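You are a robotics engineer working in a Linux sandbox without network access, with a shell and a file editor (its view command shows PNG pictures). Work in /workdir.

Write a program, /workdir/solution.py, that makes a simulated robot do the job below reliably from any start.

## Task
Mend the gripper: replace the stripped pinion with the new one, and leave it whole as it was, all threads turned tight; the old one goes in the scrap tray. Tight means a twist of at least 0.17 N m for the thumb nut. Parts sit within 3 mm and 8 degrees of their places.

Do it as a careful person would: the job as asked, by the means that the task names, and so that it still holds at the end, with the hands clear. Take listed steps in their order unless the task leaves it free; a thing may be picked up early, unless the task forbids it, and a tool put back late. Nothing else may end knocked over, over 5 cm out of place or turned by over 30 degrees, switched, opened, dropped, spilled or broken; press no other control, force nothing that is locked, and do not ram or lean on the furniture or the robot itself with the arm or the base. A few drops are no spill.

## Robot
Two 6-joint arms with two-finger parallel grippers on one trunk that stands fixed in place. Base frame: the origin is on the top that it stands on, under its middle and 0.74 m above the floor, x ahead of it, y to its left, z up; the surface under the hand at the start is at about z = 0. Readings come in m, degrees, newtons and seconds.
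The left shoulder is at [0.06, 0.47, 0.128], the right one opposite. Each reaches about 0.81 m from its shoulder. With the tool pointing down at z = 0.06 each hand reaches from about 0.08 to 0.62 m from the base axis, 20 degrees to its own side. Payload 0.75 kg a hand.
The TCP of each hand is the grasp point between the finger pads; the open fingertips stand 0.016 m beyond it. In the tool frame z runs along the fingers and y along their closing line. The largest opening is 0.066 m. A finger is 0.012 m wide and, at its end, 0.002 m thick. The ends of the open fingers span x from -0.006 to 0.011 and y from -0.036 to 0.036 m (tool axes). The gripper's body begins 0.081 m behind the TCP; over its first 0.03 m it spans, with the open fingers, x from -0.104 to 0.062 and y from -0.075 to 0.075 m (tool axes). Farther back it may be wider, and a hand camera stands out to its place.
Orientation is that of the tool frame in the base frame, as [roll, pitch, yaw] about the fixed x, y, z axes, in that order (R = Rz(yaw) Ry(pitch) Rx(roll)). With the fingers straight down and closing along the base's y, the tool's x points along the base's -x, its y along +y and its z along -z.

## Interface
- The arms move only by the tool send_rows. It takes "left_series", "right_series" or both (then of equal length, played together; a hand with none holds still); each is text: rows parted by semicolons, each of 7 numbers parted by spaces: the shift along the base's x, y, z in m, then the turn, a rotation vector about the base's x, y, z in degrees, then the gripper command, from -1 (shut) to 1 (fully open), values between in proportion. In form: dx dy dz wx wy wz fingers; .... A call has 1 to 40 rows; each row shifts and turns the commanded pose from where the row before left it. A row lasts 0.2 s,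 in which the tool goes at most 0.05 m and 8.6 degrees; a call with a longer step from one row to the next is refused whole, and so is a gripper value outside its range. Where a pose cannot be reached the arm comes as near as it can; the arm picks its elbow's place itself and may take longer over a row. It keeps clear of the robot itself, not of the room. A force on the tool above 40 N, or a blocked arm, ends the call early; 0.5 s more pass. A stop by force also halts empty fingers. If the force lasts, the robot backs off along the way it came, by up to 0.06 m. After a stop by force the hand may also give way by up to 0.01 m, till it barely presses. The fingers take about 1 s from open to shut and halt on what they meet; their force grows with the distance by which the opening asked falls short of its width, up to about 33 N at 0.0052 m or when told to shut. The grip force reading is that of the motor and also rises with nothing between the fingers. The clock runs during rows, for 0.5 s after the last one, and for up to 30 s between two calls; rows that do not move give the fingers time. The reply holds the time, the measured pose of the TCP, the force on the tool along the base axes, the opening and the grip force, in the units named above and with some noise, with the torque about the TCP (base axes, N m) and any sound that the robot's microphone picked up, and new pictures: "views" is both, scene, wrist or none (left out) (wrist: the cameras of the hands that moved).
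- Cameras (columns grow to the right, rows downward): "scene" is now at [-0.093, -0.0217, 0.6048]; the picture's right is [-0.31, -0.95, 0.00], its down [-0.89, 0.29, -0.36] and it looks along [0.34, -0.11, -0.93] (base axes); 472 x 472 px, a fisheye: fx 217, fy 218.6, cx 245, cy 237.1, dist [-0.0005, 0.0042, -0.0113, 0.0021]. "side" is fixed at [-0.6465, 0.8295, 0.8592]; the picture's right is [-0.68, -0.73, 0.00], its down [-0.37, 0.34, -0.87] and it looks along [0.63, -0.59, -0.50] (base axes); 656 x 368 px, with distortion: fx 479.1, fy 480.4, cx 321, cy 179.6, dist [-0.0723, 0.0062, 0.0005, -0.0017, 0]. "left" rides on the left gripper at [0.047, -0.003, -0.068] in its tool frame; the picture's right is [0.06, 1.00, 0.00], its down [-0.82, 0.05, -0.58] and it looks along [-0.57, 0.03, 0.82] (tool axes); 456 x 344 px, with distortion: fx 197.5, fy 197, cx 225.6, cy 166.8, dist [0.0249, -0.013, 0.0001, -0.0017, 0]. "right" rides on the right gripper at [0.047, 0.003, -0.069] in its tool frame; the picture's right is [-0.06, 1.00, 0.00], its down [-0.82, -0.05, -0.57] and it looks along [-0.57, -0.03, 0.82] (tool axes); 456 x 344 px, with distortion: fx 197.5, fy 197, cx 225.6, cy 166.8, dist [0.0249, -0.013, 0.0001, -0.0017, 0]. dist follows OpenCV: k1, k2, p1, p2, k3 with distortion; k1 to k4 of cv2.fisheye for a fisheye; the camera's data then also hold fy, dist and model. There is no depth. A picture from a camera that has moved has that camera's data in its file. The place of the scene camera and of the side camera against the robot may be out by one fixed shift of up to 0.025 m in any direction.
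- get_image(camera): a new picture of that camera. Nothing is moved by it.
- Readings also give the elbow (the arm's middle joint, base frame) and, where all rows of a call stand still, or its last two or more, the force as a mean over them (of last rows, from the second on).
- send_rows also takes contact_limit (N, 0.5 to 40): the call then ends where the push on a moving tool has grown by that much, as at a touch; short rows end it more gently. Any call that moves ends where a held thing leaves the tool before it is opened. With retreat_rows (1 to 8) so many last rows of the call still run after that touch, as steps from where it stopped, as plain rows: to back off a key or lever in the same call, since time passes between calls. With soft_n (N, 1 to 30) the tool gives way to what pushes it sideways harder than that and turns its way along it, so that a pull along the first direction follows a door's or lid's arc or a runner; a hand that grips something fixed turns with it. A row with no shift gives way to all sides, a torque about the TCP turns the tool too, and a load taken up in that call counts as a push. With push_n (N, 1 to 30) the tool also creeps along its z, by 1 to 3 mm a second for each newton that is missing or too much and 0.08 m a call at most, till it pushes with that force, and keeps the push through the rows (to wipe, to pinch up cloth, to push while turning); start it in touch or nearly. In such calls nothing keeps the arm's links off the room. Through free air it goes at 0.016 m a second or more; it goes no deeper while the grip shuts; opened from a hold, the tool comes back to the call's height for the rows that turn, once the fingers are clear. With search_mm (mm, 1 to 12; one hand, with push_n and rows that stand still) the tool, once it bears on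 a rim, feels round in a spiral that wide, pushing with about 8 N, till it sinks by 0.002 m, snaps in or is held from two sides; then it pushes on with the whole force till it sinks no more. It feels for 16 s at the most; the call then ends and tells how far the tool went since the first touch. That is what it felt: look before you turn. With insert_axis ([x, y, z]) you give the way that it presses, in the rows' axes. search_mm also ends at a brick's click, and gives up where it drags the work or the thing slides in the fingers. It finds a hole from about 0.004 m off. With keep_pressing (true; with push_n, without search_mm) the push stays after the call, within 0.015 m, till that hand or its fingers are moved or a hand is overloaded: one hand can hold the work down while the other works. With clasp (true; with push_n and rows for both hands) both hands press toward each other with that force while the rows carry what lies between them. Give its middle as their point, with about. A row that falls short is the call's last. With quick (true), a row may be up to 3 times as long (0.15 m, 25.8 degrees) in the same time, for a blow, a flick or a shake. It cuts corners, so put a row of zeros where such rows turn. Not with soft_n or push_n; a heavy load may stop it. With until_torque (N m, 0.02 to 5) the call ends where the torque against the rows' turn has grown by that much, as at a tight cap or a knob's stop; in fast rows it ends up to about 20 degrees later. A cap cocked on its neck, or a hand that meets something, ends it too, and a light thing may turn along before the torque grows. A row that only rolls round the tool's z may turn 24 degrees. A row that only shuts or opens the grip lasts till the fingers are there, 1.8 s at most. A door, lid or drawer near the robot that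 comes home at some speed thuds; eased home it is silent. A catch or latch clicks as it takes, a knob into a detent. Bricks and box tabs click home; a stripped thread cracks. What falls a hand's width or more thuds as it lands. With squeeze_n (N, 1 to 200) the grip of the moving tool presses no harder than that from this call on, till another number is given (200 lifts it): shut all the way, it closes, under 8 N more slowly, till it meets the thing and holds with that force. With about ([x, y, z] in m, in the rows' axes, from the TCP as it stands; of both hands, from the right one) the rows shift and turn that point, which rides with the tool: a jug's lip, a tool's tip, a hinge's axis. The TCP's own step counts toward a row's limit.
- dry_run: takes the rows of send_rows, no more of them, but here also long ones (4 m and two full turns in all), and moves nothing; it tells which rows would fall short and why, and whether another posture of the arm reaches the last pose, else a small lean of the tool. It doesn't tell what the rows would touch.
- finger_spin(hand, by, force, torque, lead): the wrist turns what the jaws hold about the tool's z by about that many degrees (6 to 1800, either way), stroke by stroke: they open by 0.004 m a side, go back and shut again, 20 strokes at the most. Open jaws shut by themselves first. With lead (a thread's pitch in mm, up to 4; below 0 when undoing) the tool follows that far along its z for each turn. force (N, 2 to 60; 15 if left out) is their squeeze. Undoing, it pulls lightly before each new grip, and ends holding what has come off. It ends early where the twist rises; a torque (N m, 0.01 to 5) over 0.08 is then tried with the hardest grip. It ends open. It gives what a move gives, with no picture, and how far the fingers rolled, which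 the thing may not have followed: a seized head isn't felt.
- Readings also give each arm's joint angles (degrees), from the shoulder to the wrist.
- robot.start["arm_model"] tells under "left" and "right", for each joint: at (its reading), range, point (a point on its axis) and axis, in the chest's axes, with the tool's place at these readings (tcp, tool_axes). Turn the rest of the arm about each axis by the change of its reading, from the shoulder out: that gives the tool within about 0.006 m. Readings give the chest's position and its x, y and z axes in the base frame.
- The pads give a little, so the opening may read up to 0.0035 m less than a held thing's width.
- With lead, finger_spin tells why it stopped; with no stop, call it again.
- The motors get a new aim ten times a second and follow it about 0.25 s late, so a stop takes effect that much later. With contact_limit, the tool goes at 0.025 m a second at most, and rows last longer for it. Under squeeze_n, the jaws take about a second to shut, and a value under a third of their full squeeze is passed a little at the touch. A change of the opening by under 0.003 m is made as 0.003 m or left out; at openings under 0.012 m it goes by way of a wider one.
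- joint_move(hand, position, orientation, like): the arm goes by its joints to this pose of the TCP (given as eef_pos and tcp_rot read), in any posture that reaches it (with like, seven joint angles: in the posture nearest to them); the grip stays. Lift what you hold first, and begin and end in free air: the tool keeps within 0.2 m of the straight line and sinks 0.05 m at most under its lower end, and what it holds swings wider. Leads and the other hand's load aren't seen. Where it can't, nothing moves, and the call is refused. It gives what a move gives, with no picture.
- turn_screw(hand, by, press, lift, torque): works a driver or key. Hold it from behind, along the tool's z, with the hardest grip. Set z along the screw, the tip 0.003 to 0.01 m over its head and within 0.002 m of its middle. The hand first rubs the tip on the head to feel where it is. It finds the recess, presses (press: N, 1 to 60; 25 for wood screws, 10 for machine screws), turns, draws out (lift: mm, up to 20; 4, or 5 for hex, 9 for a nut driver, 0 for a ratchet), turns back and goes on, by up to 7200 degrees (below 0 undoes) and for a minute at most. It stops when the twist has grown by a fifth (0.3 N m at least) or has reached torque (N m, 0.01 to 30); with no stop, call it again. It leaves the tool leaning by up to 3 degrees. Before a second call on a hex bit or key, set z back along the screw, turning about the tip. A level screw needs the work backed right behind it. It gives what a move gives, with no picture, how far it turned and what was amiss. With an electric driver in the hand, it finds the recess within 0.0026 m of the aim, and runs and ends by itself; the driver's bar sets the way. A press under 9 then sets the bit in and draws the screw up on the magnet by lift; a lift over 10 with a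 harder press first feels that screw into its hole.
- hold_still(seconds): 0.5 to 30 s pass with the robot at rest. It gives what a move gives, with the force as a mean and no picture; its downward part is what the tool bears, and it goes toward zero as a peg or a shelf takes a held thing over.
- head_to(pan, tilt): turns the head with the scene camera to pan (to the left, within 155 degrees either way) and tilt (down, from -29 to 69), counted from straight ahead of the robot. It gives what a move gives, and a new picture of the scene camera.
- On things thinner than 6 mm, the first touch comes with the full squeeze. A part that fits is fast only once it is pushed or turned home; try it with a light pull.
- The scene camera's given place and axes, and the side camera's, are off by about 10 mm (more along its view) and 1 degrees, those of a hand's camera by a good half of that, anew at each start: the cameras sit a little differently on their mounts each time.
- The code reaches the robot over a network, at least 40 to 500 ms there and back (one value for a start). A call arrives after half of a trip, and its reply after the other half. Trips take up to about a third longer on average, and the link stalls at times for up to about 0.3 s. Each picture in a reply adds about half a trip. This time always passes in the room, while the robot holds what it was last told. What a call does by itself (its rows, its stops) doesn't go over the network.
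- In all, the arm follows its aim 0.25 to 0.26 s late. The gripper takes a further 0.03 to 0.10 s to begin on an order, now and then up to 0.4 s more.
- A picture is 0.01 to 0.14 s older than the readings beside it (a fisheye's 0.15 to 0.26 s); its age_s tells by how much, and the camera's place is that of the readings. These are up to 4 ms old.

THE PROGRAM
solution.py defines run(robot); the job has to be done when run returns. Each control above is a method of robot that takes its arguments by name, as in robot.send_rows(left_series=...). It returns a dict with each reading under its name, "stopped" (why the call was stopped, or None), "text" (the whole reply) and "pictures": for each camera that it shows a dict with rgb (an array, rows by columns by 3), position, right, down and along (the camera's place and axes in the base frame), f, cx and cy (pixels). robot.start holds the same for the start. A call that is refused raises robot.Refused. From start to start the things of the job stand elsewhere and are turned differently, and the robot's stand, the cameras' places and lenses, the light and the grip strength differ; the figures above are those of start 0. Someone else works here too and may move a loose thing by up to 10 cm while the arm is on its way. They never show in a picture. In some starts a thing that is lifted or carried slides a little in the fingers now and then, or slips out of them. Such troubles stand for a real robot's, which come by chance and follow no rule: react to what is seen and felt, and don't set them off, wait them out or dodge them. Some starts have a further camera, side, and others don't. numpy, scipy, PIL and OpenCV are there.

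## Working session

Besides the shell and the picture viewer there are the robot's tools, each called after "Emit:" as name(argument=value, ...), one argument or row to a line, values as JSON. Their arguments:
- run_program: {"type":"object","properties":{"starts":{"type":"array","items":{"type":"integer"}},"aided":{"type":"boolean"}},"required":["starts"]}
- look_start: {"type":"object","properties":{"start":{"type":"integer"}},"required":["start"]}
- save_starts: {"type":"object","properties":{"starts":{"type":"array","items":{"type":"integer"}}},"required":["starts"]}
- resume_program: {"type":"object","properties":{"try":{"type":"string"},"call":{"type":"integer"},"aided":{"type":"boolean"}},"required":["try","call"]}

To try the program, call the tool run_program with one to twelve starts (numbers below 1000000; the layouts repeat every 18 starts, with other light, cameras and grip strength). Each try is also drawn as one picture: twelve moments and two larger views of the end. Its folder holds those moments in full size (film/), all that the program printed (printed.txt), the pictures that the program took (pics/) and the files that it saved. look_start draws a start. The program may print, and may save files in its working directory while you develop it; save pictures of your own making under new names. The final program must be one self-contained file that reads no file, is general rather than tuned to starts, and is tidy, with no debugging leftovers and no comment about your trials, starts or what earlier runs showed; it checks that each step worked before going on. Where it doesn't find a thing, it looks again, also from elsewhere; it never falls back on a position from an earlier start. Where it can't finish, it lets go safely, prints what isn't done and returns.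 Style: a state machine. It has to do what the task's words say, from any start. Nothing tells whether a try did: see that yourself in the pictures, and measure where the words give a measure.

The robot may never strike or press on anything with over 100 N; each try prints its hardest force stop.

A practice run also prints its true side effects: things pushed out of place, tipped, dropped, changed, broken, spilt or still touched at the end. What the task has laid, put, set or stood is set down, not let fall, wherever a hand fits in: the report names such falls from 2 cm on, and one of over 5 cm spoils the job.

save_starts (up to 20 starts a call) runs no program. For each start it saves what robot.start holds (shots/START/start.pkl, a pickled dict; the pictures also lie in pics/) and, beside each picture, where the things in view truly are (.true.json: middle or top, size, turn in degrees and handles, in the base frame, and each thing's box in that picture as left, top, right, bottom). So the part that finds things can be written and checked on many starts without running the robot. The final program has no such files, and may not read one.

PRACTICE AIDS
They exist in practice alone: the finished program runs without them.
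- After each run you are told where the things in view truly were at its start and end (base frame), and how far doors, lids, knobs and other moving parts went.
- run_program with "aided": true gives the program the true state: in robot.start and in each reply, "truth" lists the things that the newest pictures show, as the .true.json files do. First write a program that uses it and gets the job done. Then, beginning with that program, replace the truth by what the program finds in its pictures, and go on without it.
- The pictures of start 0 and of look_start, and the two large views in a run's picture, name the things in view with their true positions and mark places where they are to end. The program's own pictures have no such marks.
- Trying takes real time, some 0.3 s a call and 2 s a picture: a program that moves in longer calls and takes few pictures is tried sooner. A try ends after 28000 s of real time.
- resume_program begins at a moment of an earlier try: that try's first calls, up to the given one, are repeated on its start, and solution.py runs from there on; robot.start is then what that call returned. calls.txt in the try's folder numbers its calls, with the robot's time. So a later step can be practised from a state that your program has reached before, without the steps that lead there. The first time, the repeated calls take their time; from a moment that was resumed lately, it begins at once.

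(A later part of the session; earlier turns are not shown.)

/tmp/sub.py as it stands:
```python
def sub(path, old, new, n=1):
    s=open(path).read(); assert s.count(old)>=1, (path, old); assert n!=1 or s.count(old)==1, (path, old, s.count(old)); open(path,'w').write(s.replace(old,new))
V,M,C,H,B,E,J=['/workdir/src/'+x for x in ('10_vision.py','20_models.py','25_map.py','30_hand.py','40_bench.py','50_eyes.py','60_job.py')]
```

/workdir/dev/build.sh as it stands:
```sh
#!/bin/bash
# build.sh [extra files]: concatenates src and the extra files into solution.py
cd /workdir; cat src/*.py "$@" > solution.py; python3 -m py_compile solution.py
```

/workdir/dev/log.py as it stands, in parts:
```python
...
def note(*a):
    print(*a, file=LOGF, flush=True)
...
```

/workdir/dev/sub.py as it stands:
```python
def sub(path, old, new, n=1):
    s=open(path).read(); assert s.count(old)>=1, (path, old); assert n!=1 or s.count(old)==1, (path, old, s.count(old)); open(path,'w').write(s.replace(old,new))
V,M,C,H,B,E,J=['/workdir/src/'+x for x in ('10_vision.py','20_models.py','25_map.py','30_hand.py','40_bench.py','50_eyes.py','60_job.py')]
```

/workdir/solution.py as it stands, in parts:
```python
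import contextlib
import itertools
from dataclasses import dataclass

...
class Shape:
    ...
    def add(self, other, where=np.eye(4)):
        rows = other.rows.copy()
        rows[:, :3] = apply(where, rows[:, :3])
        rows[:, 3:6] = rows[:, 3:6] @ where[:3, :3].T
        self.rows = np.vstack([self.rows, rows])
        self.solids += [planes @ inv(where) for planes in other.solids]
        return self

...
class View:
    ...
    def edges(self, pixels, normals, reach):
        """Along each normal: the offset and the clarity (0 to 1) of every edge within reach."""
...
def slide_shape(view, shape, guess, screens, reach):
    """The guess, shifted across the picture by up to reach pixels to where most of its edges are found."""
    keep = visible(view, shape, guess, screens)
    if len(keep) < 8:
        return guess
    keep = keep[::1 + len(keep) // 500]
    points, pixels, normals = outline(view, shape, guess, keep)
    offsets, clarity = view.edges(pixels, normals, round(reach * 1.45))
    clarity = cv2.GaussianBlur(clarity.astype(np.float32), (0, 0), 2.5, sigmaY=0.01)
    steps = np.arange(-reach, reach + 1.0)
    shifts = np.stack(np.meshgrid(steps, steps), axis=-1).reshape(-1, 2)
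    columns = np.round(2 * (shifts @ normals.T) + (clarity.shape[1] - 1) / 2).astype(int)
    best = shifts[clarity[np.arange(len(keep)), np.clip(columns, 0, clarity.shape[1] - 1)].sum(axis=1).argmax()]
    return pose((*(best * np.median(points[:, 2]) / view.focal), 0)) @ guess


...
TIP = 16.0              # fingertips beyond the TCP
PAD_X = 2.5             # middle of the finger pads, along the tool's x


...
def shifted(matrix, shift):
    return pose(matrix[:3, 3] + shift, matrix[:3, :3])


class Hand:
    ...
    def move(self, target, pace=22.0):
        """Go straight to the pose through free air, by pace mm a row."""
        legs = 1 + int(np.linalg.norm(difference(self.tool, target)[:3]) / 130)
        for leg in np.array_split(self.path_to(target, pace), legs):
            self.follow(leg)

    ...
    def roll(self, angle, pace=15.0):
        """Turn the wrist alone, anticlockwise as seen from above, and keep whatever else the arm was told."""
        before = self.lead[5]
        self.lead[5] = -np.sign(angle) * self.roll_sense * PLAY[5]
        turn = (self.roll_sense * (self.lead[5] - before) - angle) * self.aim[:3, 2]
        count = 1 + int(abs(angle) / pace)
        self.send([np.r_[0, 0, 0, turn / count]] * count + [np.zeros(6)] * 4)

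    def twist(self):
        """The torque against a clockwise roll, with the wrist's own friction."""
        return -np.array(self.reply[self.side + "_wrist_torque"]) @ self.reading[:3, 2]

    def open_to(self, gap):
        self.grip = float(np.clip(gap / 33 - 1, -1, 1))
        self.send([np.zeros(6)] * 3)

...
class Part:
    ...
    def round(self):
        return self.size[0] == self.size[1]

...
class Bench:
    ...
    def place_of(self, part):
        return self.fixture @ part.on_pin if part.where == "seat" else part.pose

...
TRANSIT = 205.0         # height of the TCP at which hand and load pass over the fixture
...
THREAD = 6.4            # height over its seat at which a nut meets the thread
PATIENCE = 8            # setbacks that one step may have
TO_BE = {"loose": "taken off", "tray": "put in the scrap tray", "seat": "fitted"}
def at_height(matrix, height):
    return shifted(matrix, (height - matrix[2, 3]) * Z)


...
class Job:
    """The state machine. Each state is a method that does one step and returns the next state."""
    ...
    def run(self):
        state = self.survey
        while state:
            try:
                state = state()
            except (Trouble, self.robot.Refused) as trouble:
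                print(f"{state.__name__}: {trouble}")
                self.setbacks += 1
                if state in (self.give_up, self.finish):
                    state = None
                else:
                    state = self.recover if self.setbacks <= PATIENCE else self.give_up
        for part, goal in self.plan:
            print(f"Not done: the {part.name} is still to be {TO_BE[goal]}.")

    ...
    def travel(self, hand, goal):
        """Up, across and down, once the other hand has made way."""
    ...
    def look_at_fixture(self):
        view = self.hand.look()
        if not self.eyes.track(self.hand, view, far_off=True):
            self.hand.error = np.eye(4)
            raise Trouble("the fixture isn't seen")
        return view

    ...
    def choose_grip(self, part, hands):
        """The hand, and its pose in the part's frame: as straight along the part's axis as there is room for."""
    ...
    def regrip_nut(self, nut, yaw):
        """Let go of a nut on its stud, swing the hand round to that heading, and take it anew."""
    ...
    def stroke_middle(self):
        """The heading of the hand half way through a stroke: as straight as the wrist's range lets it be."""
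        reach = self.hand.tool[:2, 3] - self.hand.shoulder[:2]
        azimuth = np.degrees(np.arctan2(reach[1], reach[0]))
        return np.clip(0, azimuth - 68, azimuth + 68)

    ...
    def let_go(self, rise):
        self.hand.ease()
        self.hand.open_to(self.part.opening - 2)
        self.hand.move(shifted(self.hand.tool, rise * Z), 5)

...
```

```bash
cd /workdir; awk '/^STATE 1 /,/^STATE 2 /' runs/029_start532/log.txt | grep -v '^    t ' | grep -v truth | cut -c1-170 | head -70
```

```text
STATE 1 register far thumb nut loose t 12.1 calls 12
  look 3 right t 24.3
    track  True [((0.68), np.int64(1295)), ((0.34), np.int64(645)), ((0.34), np.int64(633))] 5 err [2.82 8.27 1.44] [ 0.75 -0.95  0.98] 0.9s
  look 4 left t 44.4
    track  True [((0.61), np.int64(1297)), ((0.24), np.int64(480)), ((0.22), np.int64(474))] 3 err [ 6.26 -1.43  1.46] [ 0.28 -0.12  1.07] 0.7s
  look 5 left t 56.4
    spot new pinion True [((0.82), np.int64(210)), ((0.81), np.int64(208)), ((0.81), np.int64(209))] 341 at [133.63 234.99  -0.62] tilt 2.8 yaw 93.2 7.7s
  look 6 left t 71.7
    spot new pinion False [((0.07), np.int64(29)), ((0.06), np.int64(24)), ((0.06), np.int64(27))] 52 at [133.63 234.99  -0.62] tilt 2.8 yaw 93.2 1.6s
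  look 7 left t 85.1
    spot new pinion False [((0.14), np.int64(35)), ((0.13), np.int64(31)), ((0.12), np.int64(56))] 208 at [133.63 234.99  -0.62] tilt 2.8 yaw 93.2 5.1s
  look 8 left t 101.2
    track  False [((0.99), np.int64(169)), ((0.99), np.int64(169))] 2 err [ 6.26 -1.43  1.46] [ 0.28 -0.12  1.07] 0.1s
    spot new pinion False [((0.29), np.int64(109)), ((0.29), np.int64(108)), ((0.29), np.int64(114))] 222 at [133.63 234.99  -0.62] tilt 2.8 yaw 93.2 5.2s
  look 9 right t 128.8
    track  True [((0.57), np.int64(985)), ((0.21), np.int64(360)), ((0.2), np.int64(334))] 3 err [ 0.23 -0.18  0.92] [ 0.73 -0.64  0.93] 0.4s
    spot new pinion False [((0.6), np.int64(216)), ((0.59), np.int64(214)), ((0.59), np.int64(214))] 792 at [133.63 234.99  -0.62] tilt 2.8 yaw 93.2 13.4s
  look 10 right t 151.4
    track  True [((0.6), np.int64(1123)), ((0.21), np.int64(397)), ((0.2), np.int64(373))] 3 err [0.06 0.32 1.62] [ 0.42 -0.62  1.09] 0.5s
    spot new pinion False [((0.46), np.int64(196)), ((0.46), np.int64(125)), ((0.45), np.int64(191))] 750 at [133.63 234.99  -0.62] tilt 2.8 yaw 93.2 13.8s
  look 11 right t 179.0
    spot new pinion False [((0.11), np.int64(58)), ((0.11), np.int64(45)), ((0.11), np.int64(45))] 208 at [133.63 234.99  -0.62] tilt 2.8 yaw 93.2 4.2s
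  look 12 left t 200.3
    spot new pinion False [((0.16), np.int64(38)), ((0.14), np.int64(36)), ((0.14), np.int64(31))] 156 at [133.63 234.99  -0.62] tilt 2.8 yaw 93.2 3.4s
  look 13 right t 222.8
    track  True [((0.58), np.int64(764)), ((0.25), np.int64(324)), ((0.25), np.int64(315))] 3 err [ 0.4  -0.57 -0.43] [ 0.74 -0.74  0.96] 0.4s
    spot new pinion False [((0.53), np.int64(139)), ((0.52), np.int64(137)), ((0.52), np.int64(130))] 580 at [133.63 234.99  -0.62] tilt 2.8 yaw 93.2 10.8s
  look 14 right t 244.8
    track  True [((0.55), np.int64(593)), ((0.28), np.int64(292)), ((0.2), np.int64(228))] 3 err [ 0.61 -0.05 -0.19] [-0.14 -0.39  0.8 ] 0.3s
    spot new pinion False [((0.45), np.int64(186)), ((0.44), np.int64(181)), ((0.43), np.int64(170))] 663 at [133.63 234.99  -0.62] tilt 2.8 yaw 93.2 15.1s
  look 15 right t 270.9
    track  True [((0.65), np.int64(699)), ((0.24), np.int64(227)), ((0.18), np.int64(194))] 3 err [ 0.53 -0.83 -0.4 ] [ 0.75 -0.4   0.96] 0.4s
    spot new pinion False [((0.57), np.int64(182)), ((0.56), np.int64(175)), ((0.55), np.int64(186))] 670 at [133.63 234.99  -0.62] tilt 2.8 yaw 93.2 14.3s
  look 16 right t 296.5
    track  True [((0.59), np.int64(956)), ((0.29), np.int64(450)), ((0.23), np.int64(375))] 3 err [1.39 0.92 1.77] [ 0.53 -0.33  0.61] 0.4s
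    spot new pinion False [((0.52), np.int64(129)), ((0.51), np.int64(135)), ((0.49), np.int64(118))] 559 at [133.63 234.99  -0.62] tilt 2.8 yaw 93.2 10.4s
  look 17 right t 317.8
    track  True [((0.63), np.int64(756)), ((0.33), np.int64(370)), ((0.32), np.int64(357))] 3 err [ 1.81  0.43 -0.51] [ 1.09 -0.08  1.14] 0.3s
    spot new pinion False [((0.69), np.int64(209)), ((0.69), np.int64(238)), ((0.68), np.int64(196))] 733 at [133.63 234.99  -0.62] tilt 2.8 yaw 93.2 15.1s
  look 18 right t 347.7
    spot new pinion False [((0.28), np.int64(76)), ((0.25), np.int64(80)), ((0.16), np.int64(34))] 208 at [133.63 234.99  -0.62] tilt 2.8 yaw 93.2 4.8s
  look 19 right t 366.3
    spot new pinion False [((0.47), np.int64(197)), ((0.47), np.int64(183)), ((0.46), np.int64(183))] 243 at [133.63 234.99  -0.62] tilt 2.8 yaw 93.2 5.4s
  look 20 left t 389.1
    spot new pinion False [((0.17), np.int64(59)), ((0.16), np.int64(45)), ((0.16), np.int64(40))] 260 at [133.63 234.99  -0.62] tilt 2.8 yaw 93.2 6.1s
  look 21 left t 404.2
    spot new pinion True [((0.6), np.int64(299)), ((0.6), np.int64(296)), ((0.6), np.int64(296))] 550 at [ 57.99 285.79   0.88] tilt 1.5 yaw 40.7 12.0s
  look 22 left t 427.6
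    spot new pinion True [((0.79), np.int64(202)), ((0.79), np.int64(194)), ((0.78), np.int64(200))] 324 at [ 60.76 286.53  -1.29] tilt 1.8 yaw -164.3 8.5s
STATE 2 take_off far thumb nut loose t 427.6 calls 187
```

```bash
cd /workdir; cat > /tmp/e3.py <<'EOF'
exec(open('/workdir/dev/sub.py').read())
sub(V, "import contextlib\nimport itertools\n", '''"""Mend the gripper: swap its stripped pinion for the new one.

The state machine (Job) works through a plan: both thumb nuts, the bridge plate and the bush come off and are set on
the table, the stripped pinion goes into the scrap tray, and the new pinion, bush, plate and nuts go back on. Things
are found by fitting their edges to the pictures (Eyes), which also puts right what the arms read (Hand). After a
setback the hand gets clear, the part is looked for, and the step is taken up from where the part has got to.

Lengths are in mm, angles in degrees, and poses are 4 x 4 matrices.
"""
import contextlib
import itertools
''')
sub(J, """            except (Trouble, self.robot.Refused) as trouble:
                print(f"{state.__name__}: {trouble}")
                self.setbacks += 1
                if state in (self.give_up, self.finish):
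                    state = None
""", """            except (Trouble, self.robot.Refused, np.linalg.LinAlgError) as trouble:
                print(f"{state.__name__}: {trouble}")
                self.setbacks += 1
                if not self.plan or self.setbacks > PATIENCE + 3:
                    state = None
""")
sub(J, "PATIENCE = 8            # setbacks that one step may have", "PATIENCE = 8            # setbacks that one step may have before it is given up")
EOF
python3 /tmp/e3.py; dev/build.sh; cat > dev/unused.py <<'EOF'
import ast,re,collections
s=open('/workdir/solution.py').read(); t=ast.parse(s)
loads=collections.Counter()
for n in ast.walk(t):
    if isinstance(n,ast.Name) and isinstance(n.ctx,ast.Load): loads[n.id]+=1
    if isinstance(n,ast.Attribute) and isinstance(n.ctx,ast.Load): loads[n.attr]+=1
for n in ast.walk(t):
    if isinstance(n,(ast.FunctionDef,ast.ClassDef)) and not loads[n.name] and not n.name.startswith('__'): print('def',n.name)
    if isinstance(n,ast.Attribute) and isinstance(n.ctx,ast.Store) and not loads[n.attr]: print('attr',n.attr)
    if isinstance(n,ast.AnnAssign) and not loads[n.target.id]: print('field',n.target.id)
    if isinstance(n,(ast.Import,ast.ImportFrom)):
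        for a in n.names:
            if not loads[a.asname or a.name]: print('import',a.name)
for n in t.body:
    if isinstance(n,ast.Assign):
        for m in ast.walk(n):
            if isinstance(m,ast.Name) and isinstance(m.ctx,ast.Store) and not loads[m.id]: print('const',m.id)
for f in ast.walk(t):
    if isinstance(f,ast.FunctionDef):
        l={m.id for m in ast.walk(f) if isinstance(m,ast.Name) and isinstance(m.ctx,ast.Load)}
        for m in ast.walk(f):
            if isinstance(m,ast.Name) and isinstance(m.ctx,ast.Store) and m.id not in l and m.id!='_': print('local',f.name,m.id)
        for a in f.args.args:
            if a.arg not in l and a.arg!='self': print('arg',f.name,a.arg)
print([i+1 for i,l in enumerate(s.split('\n')) if len(l)>120 or l!=l.rstrip()], len(s.split('\n')))
print(re.findall(r'.*(?:truth|open\(|pickle|start \d|trial|debug).*',s))
EOF
python3 dev/unused.py; grep -n '#' solution.py | cut -c1-150 | wc -l; grep -E "held thing left" -B12 runs/029_start518/log.txt | cut -c1-200 | head -40
```

```text
const PAD_X
local slide_shape offsets
[] 1838
['        trials = [((0, 0, 0), 8), ((0, 0, 0), 24)]', '            trials += [(shift, 24) for radius in (30, 55) for shift in circle(0, 0, 0, radius, radius // 5)]', '        for shift, reach in trials:']
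70
    t 614.5 r p [144.7 -75.3 151.9] r [-0.3 -0.   0.5] gap 39.1 gf 31.7 F [0.5, -0.8, -11.1] tw 0.01 q5 76.0 
    t 616.7 r p [144.6 -75.3 168.3] r [-0.8  0.1  0.5] gap 39.1 gf 31.5 F [-2.4, -5.5, -9.3] tw -0.03 q5 76.1 
STATE 14 carry bridge plate loose t 616.7 calls 327
  look 48 right t 616.7
    truth [('new pinio', [172, 264, 10], 22.0, 0), ('bridge pl', [140, -71, 155], -90.0, 1), ('thumb nut', [266, -309, 10], 180.0, 0), ('thumb nut', [193, -249, 10], -175.0, 0)]
    track  True [((0.7), np.int64(680))] 1 err [-0.51  0.04  0.04] [ 0.87 -1.31 -0.93] 0.1s
    see_hold bridge plate True [((0.83), np.int64(177))] 1 hold [ 3.58 -0.05 17.58] [0.1  0.22 0.05] 0.0s
STATE 15 park bridge plate loose t 616.7 calls 328
    t 619.2 r p [145.2 -74.9 204.4] r [-0.9 -0.3  0.4] gap 39.1 gf 32.8 F [-0.4, 0.2, -3.9] tw -0.01 q5 76.2 
  look 49 scene
    t 621.4 r p [144.9 -74.5 204.8] r [-0.8 -0.2  0.4] gap 39.1 gf 32.2 F [-1.8, -0.5, -4.6] tw -0.04 q5 76.1 
    t 623.8 r p [ 204.9 -193.7  205.4] r [-0.4 -0.1  0.3] gap 39.1 gf 32.1 F [7.2, 11.2, 4.6] tw 0.02 q5 60.7 
    t 626.6 r p [ 262.6 -318.   207.1] r [-0.  -0.5  0.3] gap 0.0 gf 23.6 F [0.1, 2.3, 1.6] tw -0.03 q5 35.8 stopped in row 9 (right hand): the held thing left the tool; the commanded pose is now the 
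      TEXT heard: thud
TROUBLE park Trouble('the right arm was stopped: stopped in row 9 (right hand): the held thing left the tool; the commanded pose is now the measured one')
```

```bash
cd /workdir; cat > /tmp/e4.py <<'EOF'
exec(open('/workdir/dev/sub.py').read())
sub(M, "PAD_X = 2.5             # middle of the finger pads, along the tool's x\n", "")
sub(V, "    offsets, clarity = view.edges(pixels, normals, round(reach * 1.45))", "    _, clarity = view.edges(pixels, normals, round(reach * 1.45))")
sub(E, "trials", "sweeps", n=3)
EOF
python3 /tmp/e4.py; dev/build.sh; python3 dev/unused.py; mkdir -p dev/src030; cp src/*.py dev/src030/; grep -n '#' solution.py | sed 's/.*#/#/' | cut -c1-130
```

```text
[] 1837
[]
# ---------------------------------------------------------------- geometry
# point, tangent, radius of a round flank, weight
# ---------------------------------------------------------------- pictures
# the shape in the camera's frame
# how many of its visible edge samples the picture confirms
# and how many it doesn't
# the confirmed ones, with those that coincide in the picture counted once
# ---------------------------------------------------------------- the things (mm; origin under the middle, z up)
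# the studs stand on either side of the shaft
# top of the housing
# fingertips beyond the TCP
# ---------------------------------------------------------------- the table from above
# ---------------------------------------------------------------- one arm
# fingers down, closing along y, camera on the near side
# the third joint in the readings doesn't turn
# degrees by which each joint trails its aim, for its friction
# and for the weight that it bears
# the shoulder's share of both grows with the arm's reach
# how much more may be learnt from the misses
# back-off that frees every joint and lifts the tool
# from the TCP to the wrist
# from the shoulder to the wrist, elbow still bent
# where the trunk stands at the height of a forearm
# how far the wrist may roll either way
# shift and turn from the reading to the true pose
# how far each joint's aim lies ahead of the joint, for its friction
# and how much farther, as learnt from the last moves
# the pose that the arm was last told
# it bears on something, and will go no lower
# ---------------------------------------------------------------- what stands where
# how far ahead and to either side the hands work
# half the width of the trunk's foot
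# how far a hand may lean next to the table
# the way in which its colour stands out
# the logarithm of its colour, less that of the table
# the evidence that a picture must give for it
# the tilts at which it can lie on the table
# its width where it is taken from above,
# and the height of the fingertips then
# height of its widest band, by which it is taken when it has tipped over
# where it lies along the tool's x
# in how many evenly spaced directions it may go on
# or "loose", "hand", "tray", "lost"
# how far above its seat it sits on the pin
# where it was last seen loose
# its pose in the tool's frame
# across the faces that the fingers take
# an octagon
# ---------------------------------------------------------------- seeing
# the newest picture of the head's camera
# by how much that camera's given place is out
# a lost part may be in its seat after all
# the racks' teeth also match a pitch or two further on
# it may have slid or turned
# ---------------------------------------------------------------- the job
# height of the TCP at which hand and load pass over the fixture
# and over the leaflet
# N m that a nut must resist, with something to spare
# height over its seat at which a nut meets the thread
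# setbacks that one step may have before it is given up
# the hand at work; the other one keeps out of its way
# troubles in the present step
# N m that the wrist reads while a nut runs freely
# ------------------------------------------------------------ moving about
# ------------------------------------------------------------ states: getting to know the bench
# ------------------------------------------------------------ states: taking a part
# ------------------------------------------------------------ states: putting a part down
# to work it down the pin, and to mesh
# ------------------------------------------------------------ states: setbacks and the end
```

Emit:
run_program(
  starts=[1008,1009,1010,1011,1012,1013,1014,1015,1016,1017,1018,1019],
)

```text
start 1008: the program ran to its end; ended at 2223 s after 1211 calls; force stops 0; side effects: none; picture: runs/030_start1008/film.png
truly, at the start (base frame, m): new pinion middle [0.196, 0.231, 0.01], turned -20.0 degrees; bridge plate middle [0.14, -0.07, 0.11], turned -90.0 degrees; thumb nut middle [0.104, -0.07, 0.124], turned -90.0 degrees; thumb nut middle [0.176, -0.07, 0.124], turned -90.0 degrees; stripped pinion middle [0.14, -0.07, 0.084], turned -90.0 degrees; scrap tray top [0.082, -0.23, 0.004], turned -118.0 degrees; light switch rocker middle [0.586, -0.586, 0.453], turned to 7.0 degrees (shut -7.0, open 7.0); second light switch rocker middle [0.586, -0.613, 0.453], turned to 7.0 degrees (shut -7.0, open 7.0); scrap tray middle [0.082, -0.23, 0.016], turned -118.0 degrees; leaflet middle [0.431, -0.005, 0.133], turned -80.0 degrees
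truly, at the end (base frame, m): new pinion middle [0.14, -0.07, 0.084], turned -64.0 degrees; bridge plate middle [0.14, -0.069, 0.11], turned -90.0 degrees; thumb nut middle [0.104, -0.07, 0.124], turned -92.0 degrees; thumb nut middle [0.176, -0.07, 0.124], turned 122.0 degrees; stripped pinion middle [0.084, -0.227, 0.014], turned -31.0 degrees; scrap tray top [0.082, -0.23, 0.004], turned -118.0 degrees; scrap tray middle [0.082, -0.23, 0.016], turned -118.0 degrees; peg stand middle [0.16, 0.17, 0.012], turned -90.0 degrees; light switch rocker middle [0.586, -0.586, 0.453], turned to 7.0 degrees (shut -7.0, open 7.0); second light switch rocker middle [0.586, -0.613, 0.453], turned to 7.0 degrees (shut -7.0, open 7.0)
truly, parts that move: light switch rocker turns from -7 (shut) to 7 (open) degrees: 7 at the start, 7 to 7 on the way, 7 at the end; second light switch rocker turns from -7 (shut) to 7 (open) degrees: 7 at the start, 7 to 7 on the way, 7 at the end

start 1009: the program ran to its end; ended at 2584 s after 1202 calls; force stops 0; side effects: none; picture: runs/030_start1009/film.png
truly, at the start (base frame, m): new pinion middle [0.26, 0.109, 0.01], turned -78.0 degrees; brass bush middle [0.14, 0.03, 0.1], turned -90.0 degrees; bridge plate middle [0.14, 0.03, 0.11], turned -90.0 degrees; thumb nut middle [0.104, 0.03, 0.124], turned -90.0 degrees; thumb nut middle [0.176, 0.03, 0.124], turned -90.0 degrees; stripped pinion middle [0.14, 0.03, 0.084], turned -90.0 degrees; scrap tray top [0.153, -0.272, 0.004], turned -56.0 degrees; leaflet middle [0.44, 0.159, 0.133], turned -102.0 degrees; scrap tray middle [0.153, -0.272, 0.016], turned -56.0 degrees; peg stand middle [0.16, 0.27, 0.012], turned -90.0 degrees
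truly, at the end (base frame, m): new pinion middle [0.14, 0.03, 0.084], turned -39.0 degrees; brass bush middle [0.14, 0.03, 0.1], turned -15.0 degrees; bridge plate middle [0.14, 0.031, 0.11], turned -90.0 degrees; thumb nut middle [0.104, 0.03, 0.124], turned -84.0 degrees; thumb nut middle [0.176, 0.03, 0.124], turned -83.0 degrees; stripped pinion middle [0.155, -0.273, 0.014], turned -132.0 degrees; scrap tray top [0.153, -0.271, 0.004], turned -56.0 degrees; scrap tray middle [0.153, -0.271, 0.016], turned -56.0 degrees; peg stand middle [0.16, 0.27, 0.012], turned -90.0 degrees; light switch rocker middle [0.586, -0.486, 0.453], turned to 7.0 degrees (shut -7.0, open 7.0); second light switch rocker middle [0.586, -0.513, 0.453], turned to 7.0 degrees (shut -7.0, open 7.0); leaflet middle [0.44, 0.159, 0.133], turned -102.0 degrees
truly, parts that move: light switch rocker turns from -7 (shut) to 7 (open) degrees: 7 at the start, 7 to 7 on the way, 7 at the end; second light switch rocker turns from -7 (shut) to 7 (open) degrees: 7 at the start, 7 to 7 on the way, 7 at the end
pick_up: the far thumb nut isn't where it was

start 1010: the program ran to its end; ended at 2569 s after 1215 calls; force stops 0; side effects: none; picture: runs/030_start1010/film.png
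truly, at the start (base frame, m): new pinion middle [0.291, 0.056, 0.017], turned 42.0 degrees; bridge plate middle [0.19, -0.02, 0.11], turned -90.0 degrees; thumb nut middle [0.154, -0.02, 0.124], turned -90.0 degrees; thumb nut middle [0.226, -0.02, 0.124], turned -90.0 degrees; scrap tray top [0.103, -0.177, 0.004], turned -121.0 degrees; peg stand middle [0.274, 0.108, 0.012], turned -106.0 degrees; leaflet middle [0.49, 0.021, 0.133], turned -98.0 degrees; scrap tray middle [0.103, -0.177, 0.016], turned -121.0 degrees
truly, at the end (base frame, m): new pinion middle [0.19, -0.02, 0.084], turned -117.0 degrees; brass bush middle [0.19, -0.02, 0.1], turned -149.0 degrees; bridge plate middle [0.191, -0.019, 0.11], turned -90.0 degrees; thumb nut middle [0.154, -0.02, 0.124], turned -59.0 degrees; thumb nut middle [0.226, -0.02, 0.124], turned 127.0 degrees; stripped pinion middle [0.105, -0.173, 0.014], turned -132.0 degrees; scrap tray top [0.103, -0.176, 0.004], turned -121.0 degrees; scrap tray middle [0.103, -0.176, 0.016], turned -121.0 degrees; peg stand middle [0.274, 0.108, 0.012], turned -106.0 degrees; light switch rocker middle [0.636, -0.536, 0.453], turned to 7.0 degrees (shut -7.0, open 7.0); second light switch rocker middle [0.636, -0.563, 0.453], turned to 7.0 degrees (shut -7.0, open 7.0)
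truly, parts that move: light switch rocker turns from -7 (shut) to 7 (open) degrees: 7 at the start, 7 to 7 on the way, 7 at the end; second light switch rocker turns from -7 (shut) to 7 (open) degrees: 7 at the start, 7 to 7 on the way, 7 at the end

start 1011: the program ran to its end; ended at 2019 s after 1165 calls; force stops 0; side effects: none; picture: runs/030_start1011/film.png
truly, at the start (base frame, m): new pinion middle [0.286, 0.071, 0.01], turned 100.0 degrees; bridge plate middle [0.19, -0.02, 0.11], turned -90.0 degrees; thumb nut middle [0.154, -0.02, 0.124], turned -90.0 degrees; thumb nut middle [0.226, -0.02, 0.124], turned -90.0 degrees; scrap tray top [0.3, -0.323, 0.004], turned -98.0 degrees; leaflet middle [0.49, -0.075, 0.133], turned -94.0 degrees; scrap tray middle [0.3, -0.323, 0.016], turned -98.0 degrees; peg stand middle [0.21, 0.22, 0.012], turned -90.0 degrees
truly, at the end (base frame, m): new pinion middle [0.19, -0.02, 0.084], turned 12.0 degrees; brass bush middle [0.19, -0.02, 0.1], turned -136.0 degrees; bridge plate middle [0.191, -0.019, 0.11], turned -90.0 degrees; thumb nut middle [0.154, -0.02, 0.124], turned -49.0 degrees; thumb nut middle [0.226, -0.02, 0.124], turned 132.0 degrees; stripped pinion middle [0.3, -0.323, 0.014], turned -141.0 degrees; scrap tray top [0.3, -0.323, 0.004], turned -98.0 degrees; scrap tray middle [0.3, -0.323, 0.016], turned -98.0 degrees; peg stand middle [0.21, 0.22, 0.012], turned -90.0 degrees; light switch rocker middle [0.636, -0.536, 0.453], turned to 7.0 degrees (shut -7.0, open 7.0); second light switch rocker middle [0.636, -0.563, 0.453], turned to 7.0 degrees (shut -7.0, open 7.0)
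truly, parts that move: light switch rocker turns from -7 (shut) to 7 (open) degrees: 7 at the start, 7 to 7 on the way, 7 at the end; second light switch rocker turns from -7 (shut) to 7 (open) degrees: 7 at the start, 7 to 7 on the way, 7 at the end

start 1012: the program ran to its end; ended at 2370 s after 1194 calls; force stops 0; side effects: none; picture: runs/030_start1012/film.png
truly, at the start (base frame, m): new pinion middle [0.238, 0.217, 0.01], turned 164.0 degrees; bridge plate middle [0.14, 0.03, 0.11], turned -90.0 degrees; thumb nut middle [0.104, 0.03, 0.124], turned -90.0 degrees; thumb nut middle [0.176, 0.03, 0.124], turned -90.0 degrees; stripped pinion middle [0.14, 0.03, 0.084], turned -90.0 degrees; scrap tray top [0.152, -0.21, 0.004], turned -116.0 degrees; leaflet middle [0.392, 0.046, 0.133], turned -87.0 degrees; peg stand middle [0.16, 0.27, 0.012], turned -90.0 degrees; scrap tray middle [0.152, -0.21, 0.016], turned -116.0 degrees
truly, at the end (base frame, m): new pinion middle [0.14, 0.03, 0.084], turned -115.0 degrees; brass bush middle [0.14, 0.03, 0.1], turned 94.0 degrees; bridge plate middle [0.141, 0.031, 0.11], turned -90.0 degrees; thumb nut middle [0.104, 0.03, 0.124], turned -100.0 degrees; thumb nut middle [0.176, 0.03, 0.124], turned 173.0 degrees; stripped pinion middle [0.153, -0.208, 0.014], turned -49.0 degrees; scrap tray top [0.153, -0.209, 0.004], turned -116.0 degrees; peg stand middle [0.16, 0.27, 0.012], turned -90.0 degrees; scrap tray middle [0.153, -0.209, 0.016], turned -116.0 degrees; light switch rocker middle [0.586, -0.486, 0.453], turned to 7.0 degrees (shut -7.0, open 7.0); second light switch rocker middle [0.586, -0.513, 0.453], turned to 7.0 degrees (shut -7.0, open 7.0); leaflet middle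 [0.392, 0.046, 0.133], turned -87.0 degrees
truly, parts that move: light switch rocker turns from -7 (shut) to 7 (open) degrees: 7 at the start, 7 to 7 on the way, 7 at the end; second light switch rocker turns from -7 (shut) to 7 (open) degrees: 7 at the start, 7 to 7 on the way, 7 at the end

start 1013: the program ran to its end; ended at 2253 s after 1206 calls; force stops 0; side effects: none; picture: runs/030_start1013/film.png
truly, at the start (base frame, m): new pinion middle [0.232, 0.005, 0.01], turned -78.0 degrees; bridge plate middle [0.14, 0.03, 0.11], turned -90.0 degrees; thumb nut middle [0.104, 0.03, 0.124], turned -90.0 degrees; thumb nut middle [0.176, 0.03, 0.124], turned -90.0 degrees; scrap tray top [0.151, -0.142, 0.004], turned -80.0 degrees; leaflet middle [0.382, -0.055, 0.133], turned -87.0 degrees; scrap tray middle [0.151, -0.142, 0.016], turned -80.0 degrees; peg stand middle [0.16, 0.27, 0.012], turned -90.0 degrees
truly, at the end (base frame, m): new pinion middle [0.14, 0.03, 0.084], turned 115.0 degrees; bridge plate middle [0.14, 0.031, 0.11], turned -90.0 degrees; thumb nut middle [0.104, 0.03, 0.124], turned -89.0 degrees; thumb nut middle [0.176, 0.03, 0.124], turned 162.0 degrees; stripped pinion middle [0.15, -0.14, 0.014], turned -170.0 degrees; scrap tray top [0.151, -0.142, 0.004], turned -80.0 degrees; peg stand middle [0.16, 0.27, 0.012], turned -90.0 degrees; light switch rocker middle [0.586, -0.486, 0.453], turned to 7.0 degrees (shut -7.0, open 7.0); second light switch rocker middle [0.586, -0.513, 0.453], turned to 7.0 degrees (shut -7.0, open 7.0); scrap tray middle [0.151, -0.142, 0.016], turned -80.0 degrees; leaflet middle [0.382, -0.055, 0.133], turned -87.0 degrees
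truly, parts that move: light switch rocker turns from -7 (shut) to 7 (open) degrees: 7 at the start, 7 to 7 on the way, 7 at the end; second light switch rocker turns from -7 (shut) to 7 (open) degrees: 7 at the start, 7 to 7 on the way, 7 at the end

start 1014: the program ran to its end; ended at 2131 s after 1226 calls; force stops 0; side effects: none; picture: runs/030_start1014/film.png
truly, at the start (base frame, m): new pinion middle [0.279, 0.019, 0.01], turned -83.0 degrees; bridge plate middle [0.19, 0.03, 0.11], turned -90.0 degrees; thumb nut middle [0.154, 0.03, 0.124], turned -90.0 degrees; thumb nut middle [0.226, 0.03, 0.124], turned -90.0 degrees; stripped pinion middle [0.19, 0.03, 0.084], turned -90.0 degrees; scrap tray top [0.298, -0.202, 0.004], turned -104.0 degrees; scrap tray middle [0.298, -0.202, 0.016], turned -104.0 degrees; leaflet middle [0.513, -0.022, 0.133], turned -90.0 degrees; peg stand middle [0.21, 0.27, 0.012], turned -90.0 degrees
truly, at the end (base frame, m): new pinion middle [0.19, 0.03, 0.084], turned -65.0 degrees; bridge plate middle [0.19, 0.031, 0.11], turned -90.0 degrees; thumb nut middle [0.154, 0.03, 0.124], turned 134.0 degrees; thumb nut middle [0.226, 0.03, 0.124], turned -153.0 degrees; stripped pinion middle [0.298, -0.204, 0.014], turned -51.0 degrees; scrap tray top [0.299, -0.202, 0.004], turned -104.0 degrees; peg stand middle [0.21, 0.27, 0.012], turned -90.0 degrees; scrap tray middle [0.299, -0.202, 0.016], turned -104.0 degrees; light switch rocker middle [0.636, -0.486, 0.453], turned to 7.0 degrees (shut -7.0, open 7.0); second light switch rocker middle [0.636, -0.513, 0.453], turned to 7.0 degrees (shut -7.0, open 7.0)
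truly, parts that move: light switch rocker turns from -7 (shut) to 7 (open) degrees: 7 at the start, 7 to 7 on the way, 7 at the end; second light switch rocker turns from -7 (shut) to 7 (open) degrees: 7 at the start, 7 to 7 on the way, 7 at the end

start 1015: the program ran to its end; ended at 2288 s after 1166 calls; force stops 0; side effects: none; picture: runs/030_start1015/film.png
truly, at the start (base frame, m): new pinion middle [0.091, 0.22, 0.01], turned -128.0 degrees; bridge plate middle [0.14, 0.03, 0.11], turned -90.0 degrees; thumb nut middle [0.104, 0.03, 0.124], turned -90.0 degrees; thumb nut middle [0.176, 0.03, 0.124], turned -90.0 degrees; stripped pinion middle [0.14, 0.03, 0.084], turned -90.0 degrees; scrap tray top [0.119, -0.185, 0.004], turned -117.0 degrees; leaflet middle [0.419, -0.015, 0.133], turned -77.0 degrees; scrap tray middle [0.119, -0.185, 0.016], turned -117.0 degrees; peg stand middle [0.16, 0.27, 0.012], turned -90.0 degrees
truly, at the end (base frame, m): new pinion middle [0.14, 0.03, 0.084], turned -91.0 degrees; bridge plate middle [0.14, 0.031, 0.11], turned -90.0 degrees; thumb nut middle [0.104, 0.03, 0.124], turned -64.0 degrees; thumb nut middle [0.176, 0.03, 0.124], turned 138.0 degrees; stripped pinion middle [0.119, -0.183, 0.014], turned -130.0 degrees; scrap tray top [0.119, -0.184, 0.004], turned -117.0 degrees; peg stand middle [0.16, 0.27, 0.012], turned -90.0 degrees; light switch rocker middle [0.586, -0.486, 0.453], turned to 7.0 degrees (shut -7.0, open 7.0); second light switch rocker middle [0.586, -0.513, 0.453], turned to 7.0 degrees (shut -7.0, open 7.0); scrap tray middle [0.119, -0.184, 0.016], turned -117.0 degrees
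truly, parts that move: light switch rocker turns from -7 (shut) to 7 (open) degrees: 7 at the start, 7 to 7 on the way, 7 at the end; second light switch rocker turns from -7 (shut) to 7 (open) degrees: 7 at the start, 7 to 7 on the way, 7 at the end

start 1016: the program ran to its end; ended at 2022 s after 1113 calls; force stops 0; side effects: none; picture: runs/030_start1016/film.png
truly, at the start (base frame, m): new pinion middle [0.209, 0.324, 0.01], turned 11.0 degrees; bridge plate middle [0.14, 0.03, 0.11], turned -90.0 degrees; thumb nut middle [0.104, 0.03, 0.124], turned -90.0 degrees; thumb nut middle [0.176, 0.03, 0.124], turned -90.0 degrees; scrap tray top [0.161, -0.261, 0.004], turned -56.0 degrees; leaflet middle [0.448, 0.095, 0.133], turned -89.0 degrees; peg stand middle [0.209, 0.268, 0.012], turned -75.0 degrees; scrap tray middle [0.161, -0.261, 0.016], turned -56.0 degrees
truly, at the end (base frame, m): new pinion middle [0.14, 0.03, 0.084], turned 12.0 degrees; brass bush middle [0.14, 0.03, 0.1], turned -90.0 degrees; bridge plate middle [0.14, 0.031, 0.11], turned -90.0 degrees; thumb nut middle [0.104, 0.03, 0.124], turned -98.0 degrees; thumb nut middle [0.176, 0.03, 0.124], turned 125.0 degrees; stripped pinion middle [0.162, -0.256, 0.014], turned -130.0 degrees; scrap tray top [0.161, -0.261, 0.004], turned -56.0 degrees; peg stand middle [0.209, 0.268, 0.012], turned -75.0 degrees; scrap tray middle [0.161, -0.261, 0.016], turned -56.0 degrees; light switch rocker middle [0.586, -0.486, 0.453], turned to 7.0 degrees (shut -7.0, open 7.0); second light switch rocker middle [0.586, -0.513, 0.453], turned to 7.0 degrees (shut -7.0, open 7.0); leaflet middle [0.448, 0.095, 0.133], turned -89.0 degrees
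truly, parts that move: light switch rocker turns from -7 (shut) to 7 (open) degrees: 7 at the start, 7 to 7 on the way, 7 at the end; second light switch rocker turns from -7 (shut) to 7 (open) degrees: 7 at the start, 7 to 7 on the way, 7 at the end

start 1017: the program ran to its end; ended at 2124 s after 1219 calls; force stops 0; side effects: none; picture: runs/030_start1017/film.png
truly, at the start (base frame, m): new pinion middle [0.231, 0.185, 0.016], turned -162.0 degrees; bridge plate middle [0.14, 0.03, 0.11], turned -90.0 degrees; thumb nut middle [0.104, 0.03, 0.124], turned -90.0 degrees; thumb nut middle [0.176, 0.03, 0.124], turned -90.0 degrees; scrap tray top [0.22, -0.175, 0.004], turned -94.0 degrees; leaflet middle [0.404, 0.121, 0.133], turned -92.0 degrees; peg stand middle [0.229, 0.238, 0.012], turned -114.0 degrees; scrap tray middle [0.22, -0.175, 0.016], turned -94.0 degrees
truly, at the end (base frame, m): new pinion middle [0.14, 0.03, 0.084], turned 142.0 degrees; bridge plate middle [0.141, 0.031, 0.11], turned -90.0 degrees; thumb nut middle [0.104, 0.03, 0.124], turned -86.0 degrees; thumb nut middle [0.176, 0.03, 0.124], turned 149.0 degrees; stripped pinion middle [0.22, -0.173, 0.014], turned -50.0 degrees; scrap tray top [0.22, -0.174, 0.004], turned -94.0 degrees; peg stand middle [0.229, 0.238, 0.012], turned -114.0 degrees; scrap tray middle [0.22, -0.174, 0.016], turned -94.0 degrees; light switch rocker middle [0.586, -0.486, 0.453], turned to 7.0 degrees (shut -7.0, open 7.0); second light switch rocker middle [0.586, -0.513, 0.453], turned to 7.0 degrees (shut -7.0, open 7.0); leaflet middle [0.404, 0.121, 0.133], turned -92.0 degrees
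truly, parts that move: light switch rocker turns from -7 (shut) to 7 (open) degrees: 7 at the start, 7 to 7 on the way, 7 at the end; second light switch rocker turns from -7 (shut) to 7 (open) degrees: 7 at the start, 7 to 7 on the way, 7 at the end

start 1018: the program ran to its end; ended at 2038 s after 1160 calls; force stops 0; side effects: none; picture: runs/030_start1018/film.png
truly, at the start (base frame, m): new pinion middle [0.139, 0.24, 0.01], turned -126.0 degrees; bridge plate middle [0.14, -0.07, 0.11], turned -90.0 degrees; thumb nut middle [0.104, -0.07, 0.124], turned -90.0 degrees; thumb nut middle [0.176, -0.07, 0.124], turned -90.0 degrees; scrap tray top [0.185, -0.271, 0.004], turned -78.0 degrees; scrap tray middle [0.185, -0.271, 0.016], turned -78.0 degrees; leaflet middle [0.345, 0.036, 0.133], turned -91.0 degrees; light switch rocker middle [0.586, -0.586, 0.453], turned to 7.0 degrees (shut -7.0, open 7.0)
truly, at the end (base frame, m): new pinion middle [0.14, -0.07, 0.084], turned -167.0 degrees; brass bush middle [0.14, -0.07, 0.1], turned -13.0 degrees; bridge plate middle [0.14, -0.069, 0.11], turned -90.0 degrees; thumb nut middle [0.104, -0.07, 0.124], turned -38.0 degrees; thumb nut middle [0.176, -0.07, 0.124], turned 118.0 degrees; stripped pinion middle [0.185, -0.269, 0.014], turned -49.0 degrees; scrap tray top [0.185, -0.271, 0.004], turned -78.0 degrees; scrap tray middle [0.185, -0.271, 0.016], turned -78.0 degrees; peg stand middle [0.16, 0.17, 0.012], turned -90.0 degrees; light switch rocker middle [0.586, -0.586, 0.453], turned to 7.0 degrees (shut -7.0, open 7.0); second light switch rocker middle [0.586, -0.613, 0.453], turned to 7.0 degrees (shut -7.0, open 7.0)
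truly, parts that move: light switch rocker turns from -7 (shut) to 7 (open) degrees: 7 at the start, 7 to 7 on the way, 7 at the end; second light switch rocker turns from -7 (shut) to 7 (open) degrees: 7 at the start, 7 to 7 on the way, 7 at the end

start 1019: the program ran to its end; ended at 2386 s after 1288 calls; force stops 0; side effects: none; picture: runs/030_start1019/film.png
truly, at the start (base frame, m): new pinion middle [0.106, 0.169, 0.01], turned -171.0 degrees; bridge plate middle [0.14, 0.03, 0.11], turned -90.0 degrees; thumb nut middle [0.104, 0.03, 0.124], turned -90.0 degrees; thumb nut middle [0.176, 0.03, 0.124], turned -90.0 degrees; scrap tray top [0.075, -0.263, 0.004], turned -59.0 degrees; leaflet middle [0.394, 0.006, 0.133], turned -80.0 degrees; peg stand middle [0.16, 0.27, 0.012], turned -90.0 degrees; scrap tray middle [0.075, -0.263, 0.016], turned -59.0 degrees
truly, at the end (base frame, m): new pinion middle [0.14, 0.03, 0.084], turned 117.0 degrees; brass bush middle [0.14, 0.03, 0.1], turned 65.0 degrees; bridge plate middle [0.139, 0.031, 0.11], turned -90.0 degrees; thumb nut middle [0.104, 0.03, 0.124], turned -89.0 degrees; thumb nut middle [0.176, 0.03, 0.124], turned 151.0 degrees; stripped pinion middle [0.075, -0.264, 0.014], turned -49.0 degrees; scrap tray top [0.076, -0.263, 0.004], turned -59.0 degrees; peg stand middle [0.16, 0.27, 0.012], turned -90.0 degrees; scrap tray middle [0.076, -0.263, 0.016], turned -59.0 degrees; light switch rocker middle [0.586, -0.486, 0.453], turned to 7.0 degrees (shut -7.0, open 7.0); second light switch rocker middle [0.586, -0.513, 0.453], turned to 7.0 degrees (shut -7.0, open 7.0)
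truly, parts that move: light switch rocker turns from -7 (shut) to 7 (open) degrees: 7 at the start, 7 to 7 on the way, 7 at the end; second light switch rocker turns from -7 (shut) to 7 (open) degrees: 7 at the start, 7 to 7 on the way, 7 at the end
```

```bash
cd /workdir; cp solution.py dev/sol030.py; cat > dev/measure.py <<'EOF'


# ---- dev: break-away twist of the nuts, as found and as left
def breakaway(job, nut):
    hand, grip = job.choose_grip(nut, job.hands[:1])
    goal = job.bench.place_of(nut) @ grip
    job.travel(hand, at_height(goal, max(goal[2, 3] + 35, 170)))
    hand.open_to(nut.opening)
    job.look_at_fixture()
    for above in (18, 0):
        hand.move(shifted(goal, above * Z), 6)
        job.look_at_fixture()
    job.regrip_nut(nut, job.stroke_middle() - 45)
    tw, q = [], []
    for k in range(44):
        hand.roll(1.5 if k < 24 else 3)
        tw.append(-hand.twist()); q.append(hand.reply['right_joint angles'][6])
    tw = np.array(tw); free = np.median(tw[-10:])
    return tw, free, q
_run0 = run
_finish = Job.finish
def _finish2(self):
    if not self.plan:
        for nut in self.bench.nuts:
            self.plan = [(nut, 'loose')]
            tw, free, q = breakaway(self, nut)
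            print('LEFT', nut.name[:4], 'peak %.2f free %.2f net %.2f' % (tw.max(), free, np.sort(tw)[-2:].mean() - free))
            note('BREAK left', nut.name, tw, q)
            self.let_go(30); self.hand.move(at_height(self.hand.tool, TRANSIT), 10)
        self.plan = []
    return _finish(self)
Job.finish = _finish2
_take_off = Job.take_off
DONE = set()
@functools.wraps(_take_off)
def _take_off2(self):
    nut = self.part
    if nut in self.bench.nuts and nut.name not in DONE:
        DONE.add(nut.name)
        tw, free, q = breakaway(self, nut)
        print('FOUND', nut.name[:4], 'peak %.2f free %.2f net %.2f' % (tw.max(), free, np.sort(tw)[-2:].mean() - free))
        note('BREAK found', nut.name, tw, q)
        return self.unscrew
    return _take_off(self)
Job.take_off = _take_off2
EOF
dev/build.sh dev/log.py dev/measure.py
```

```text
(no output)
```

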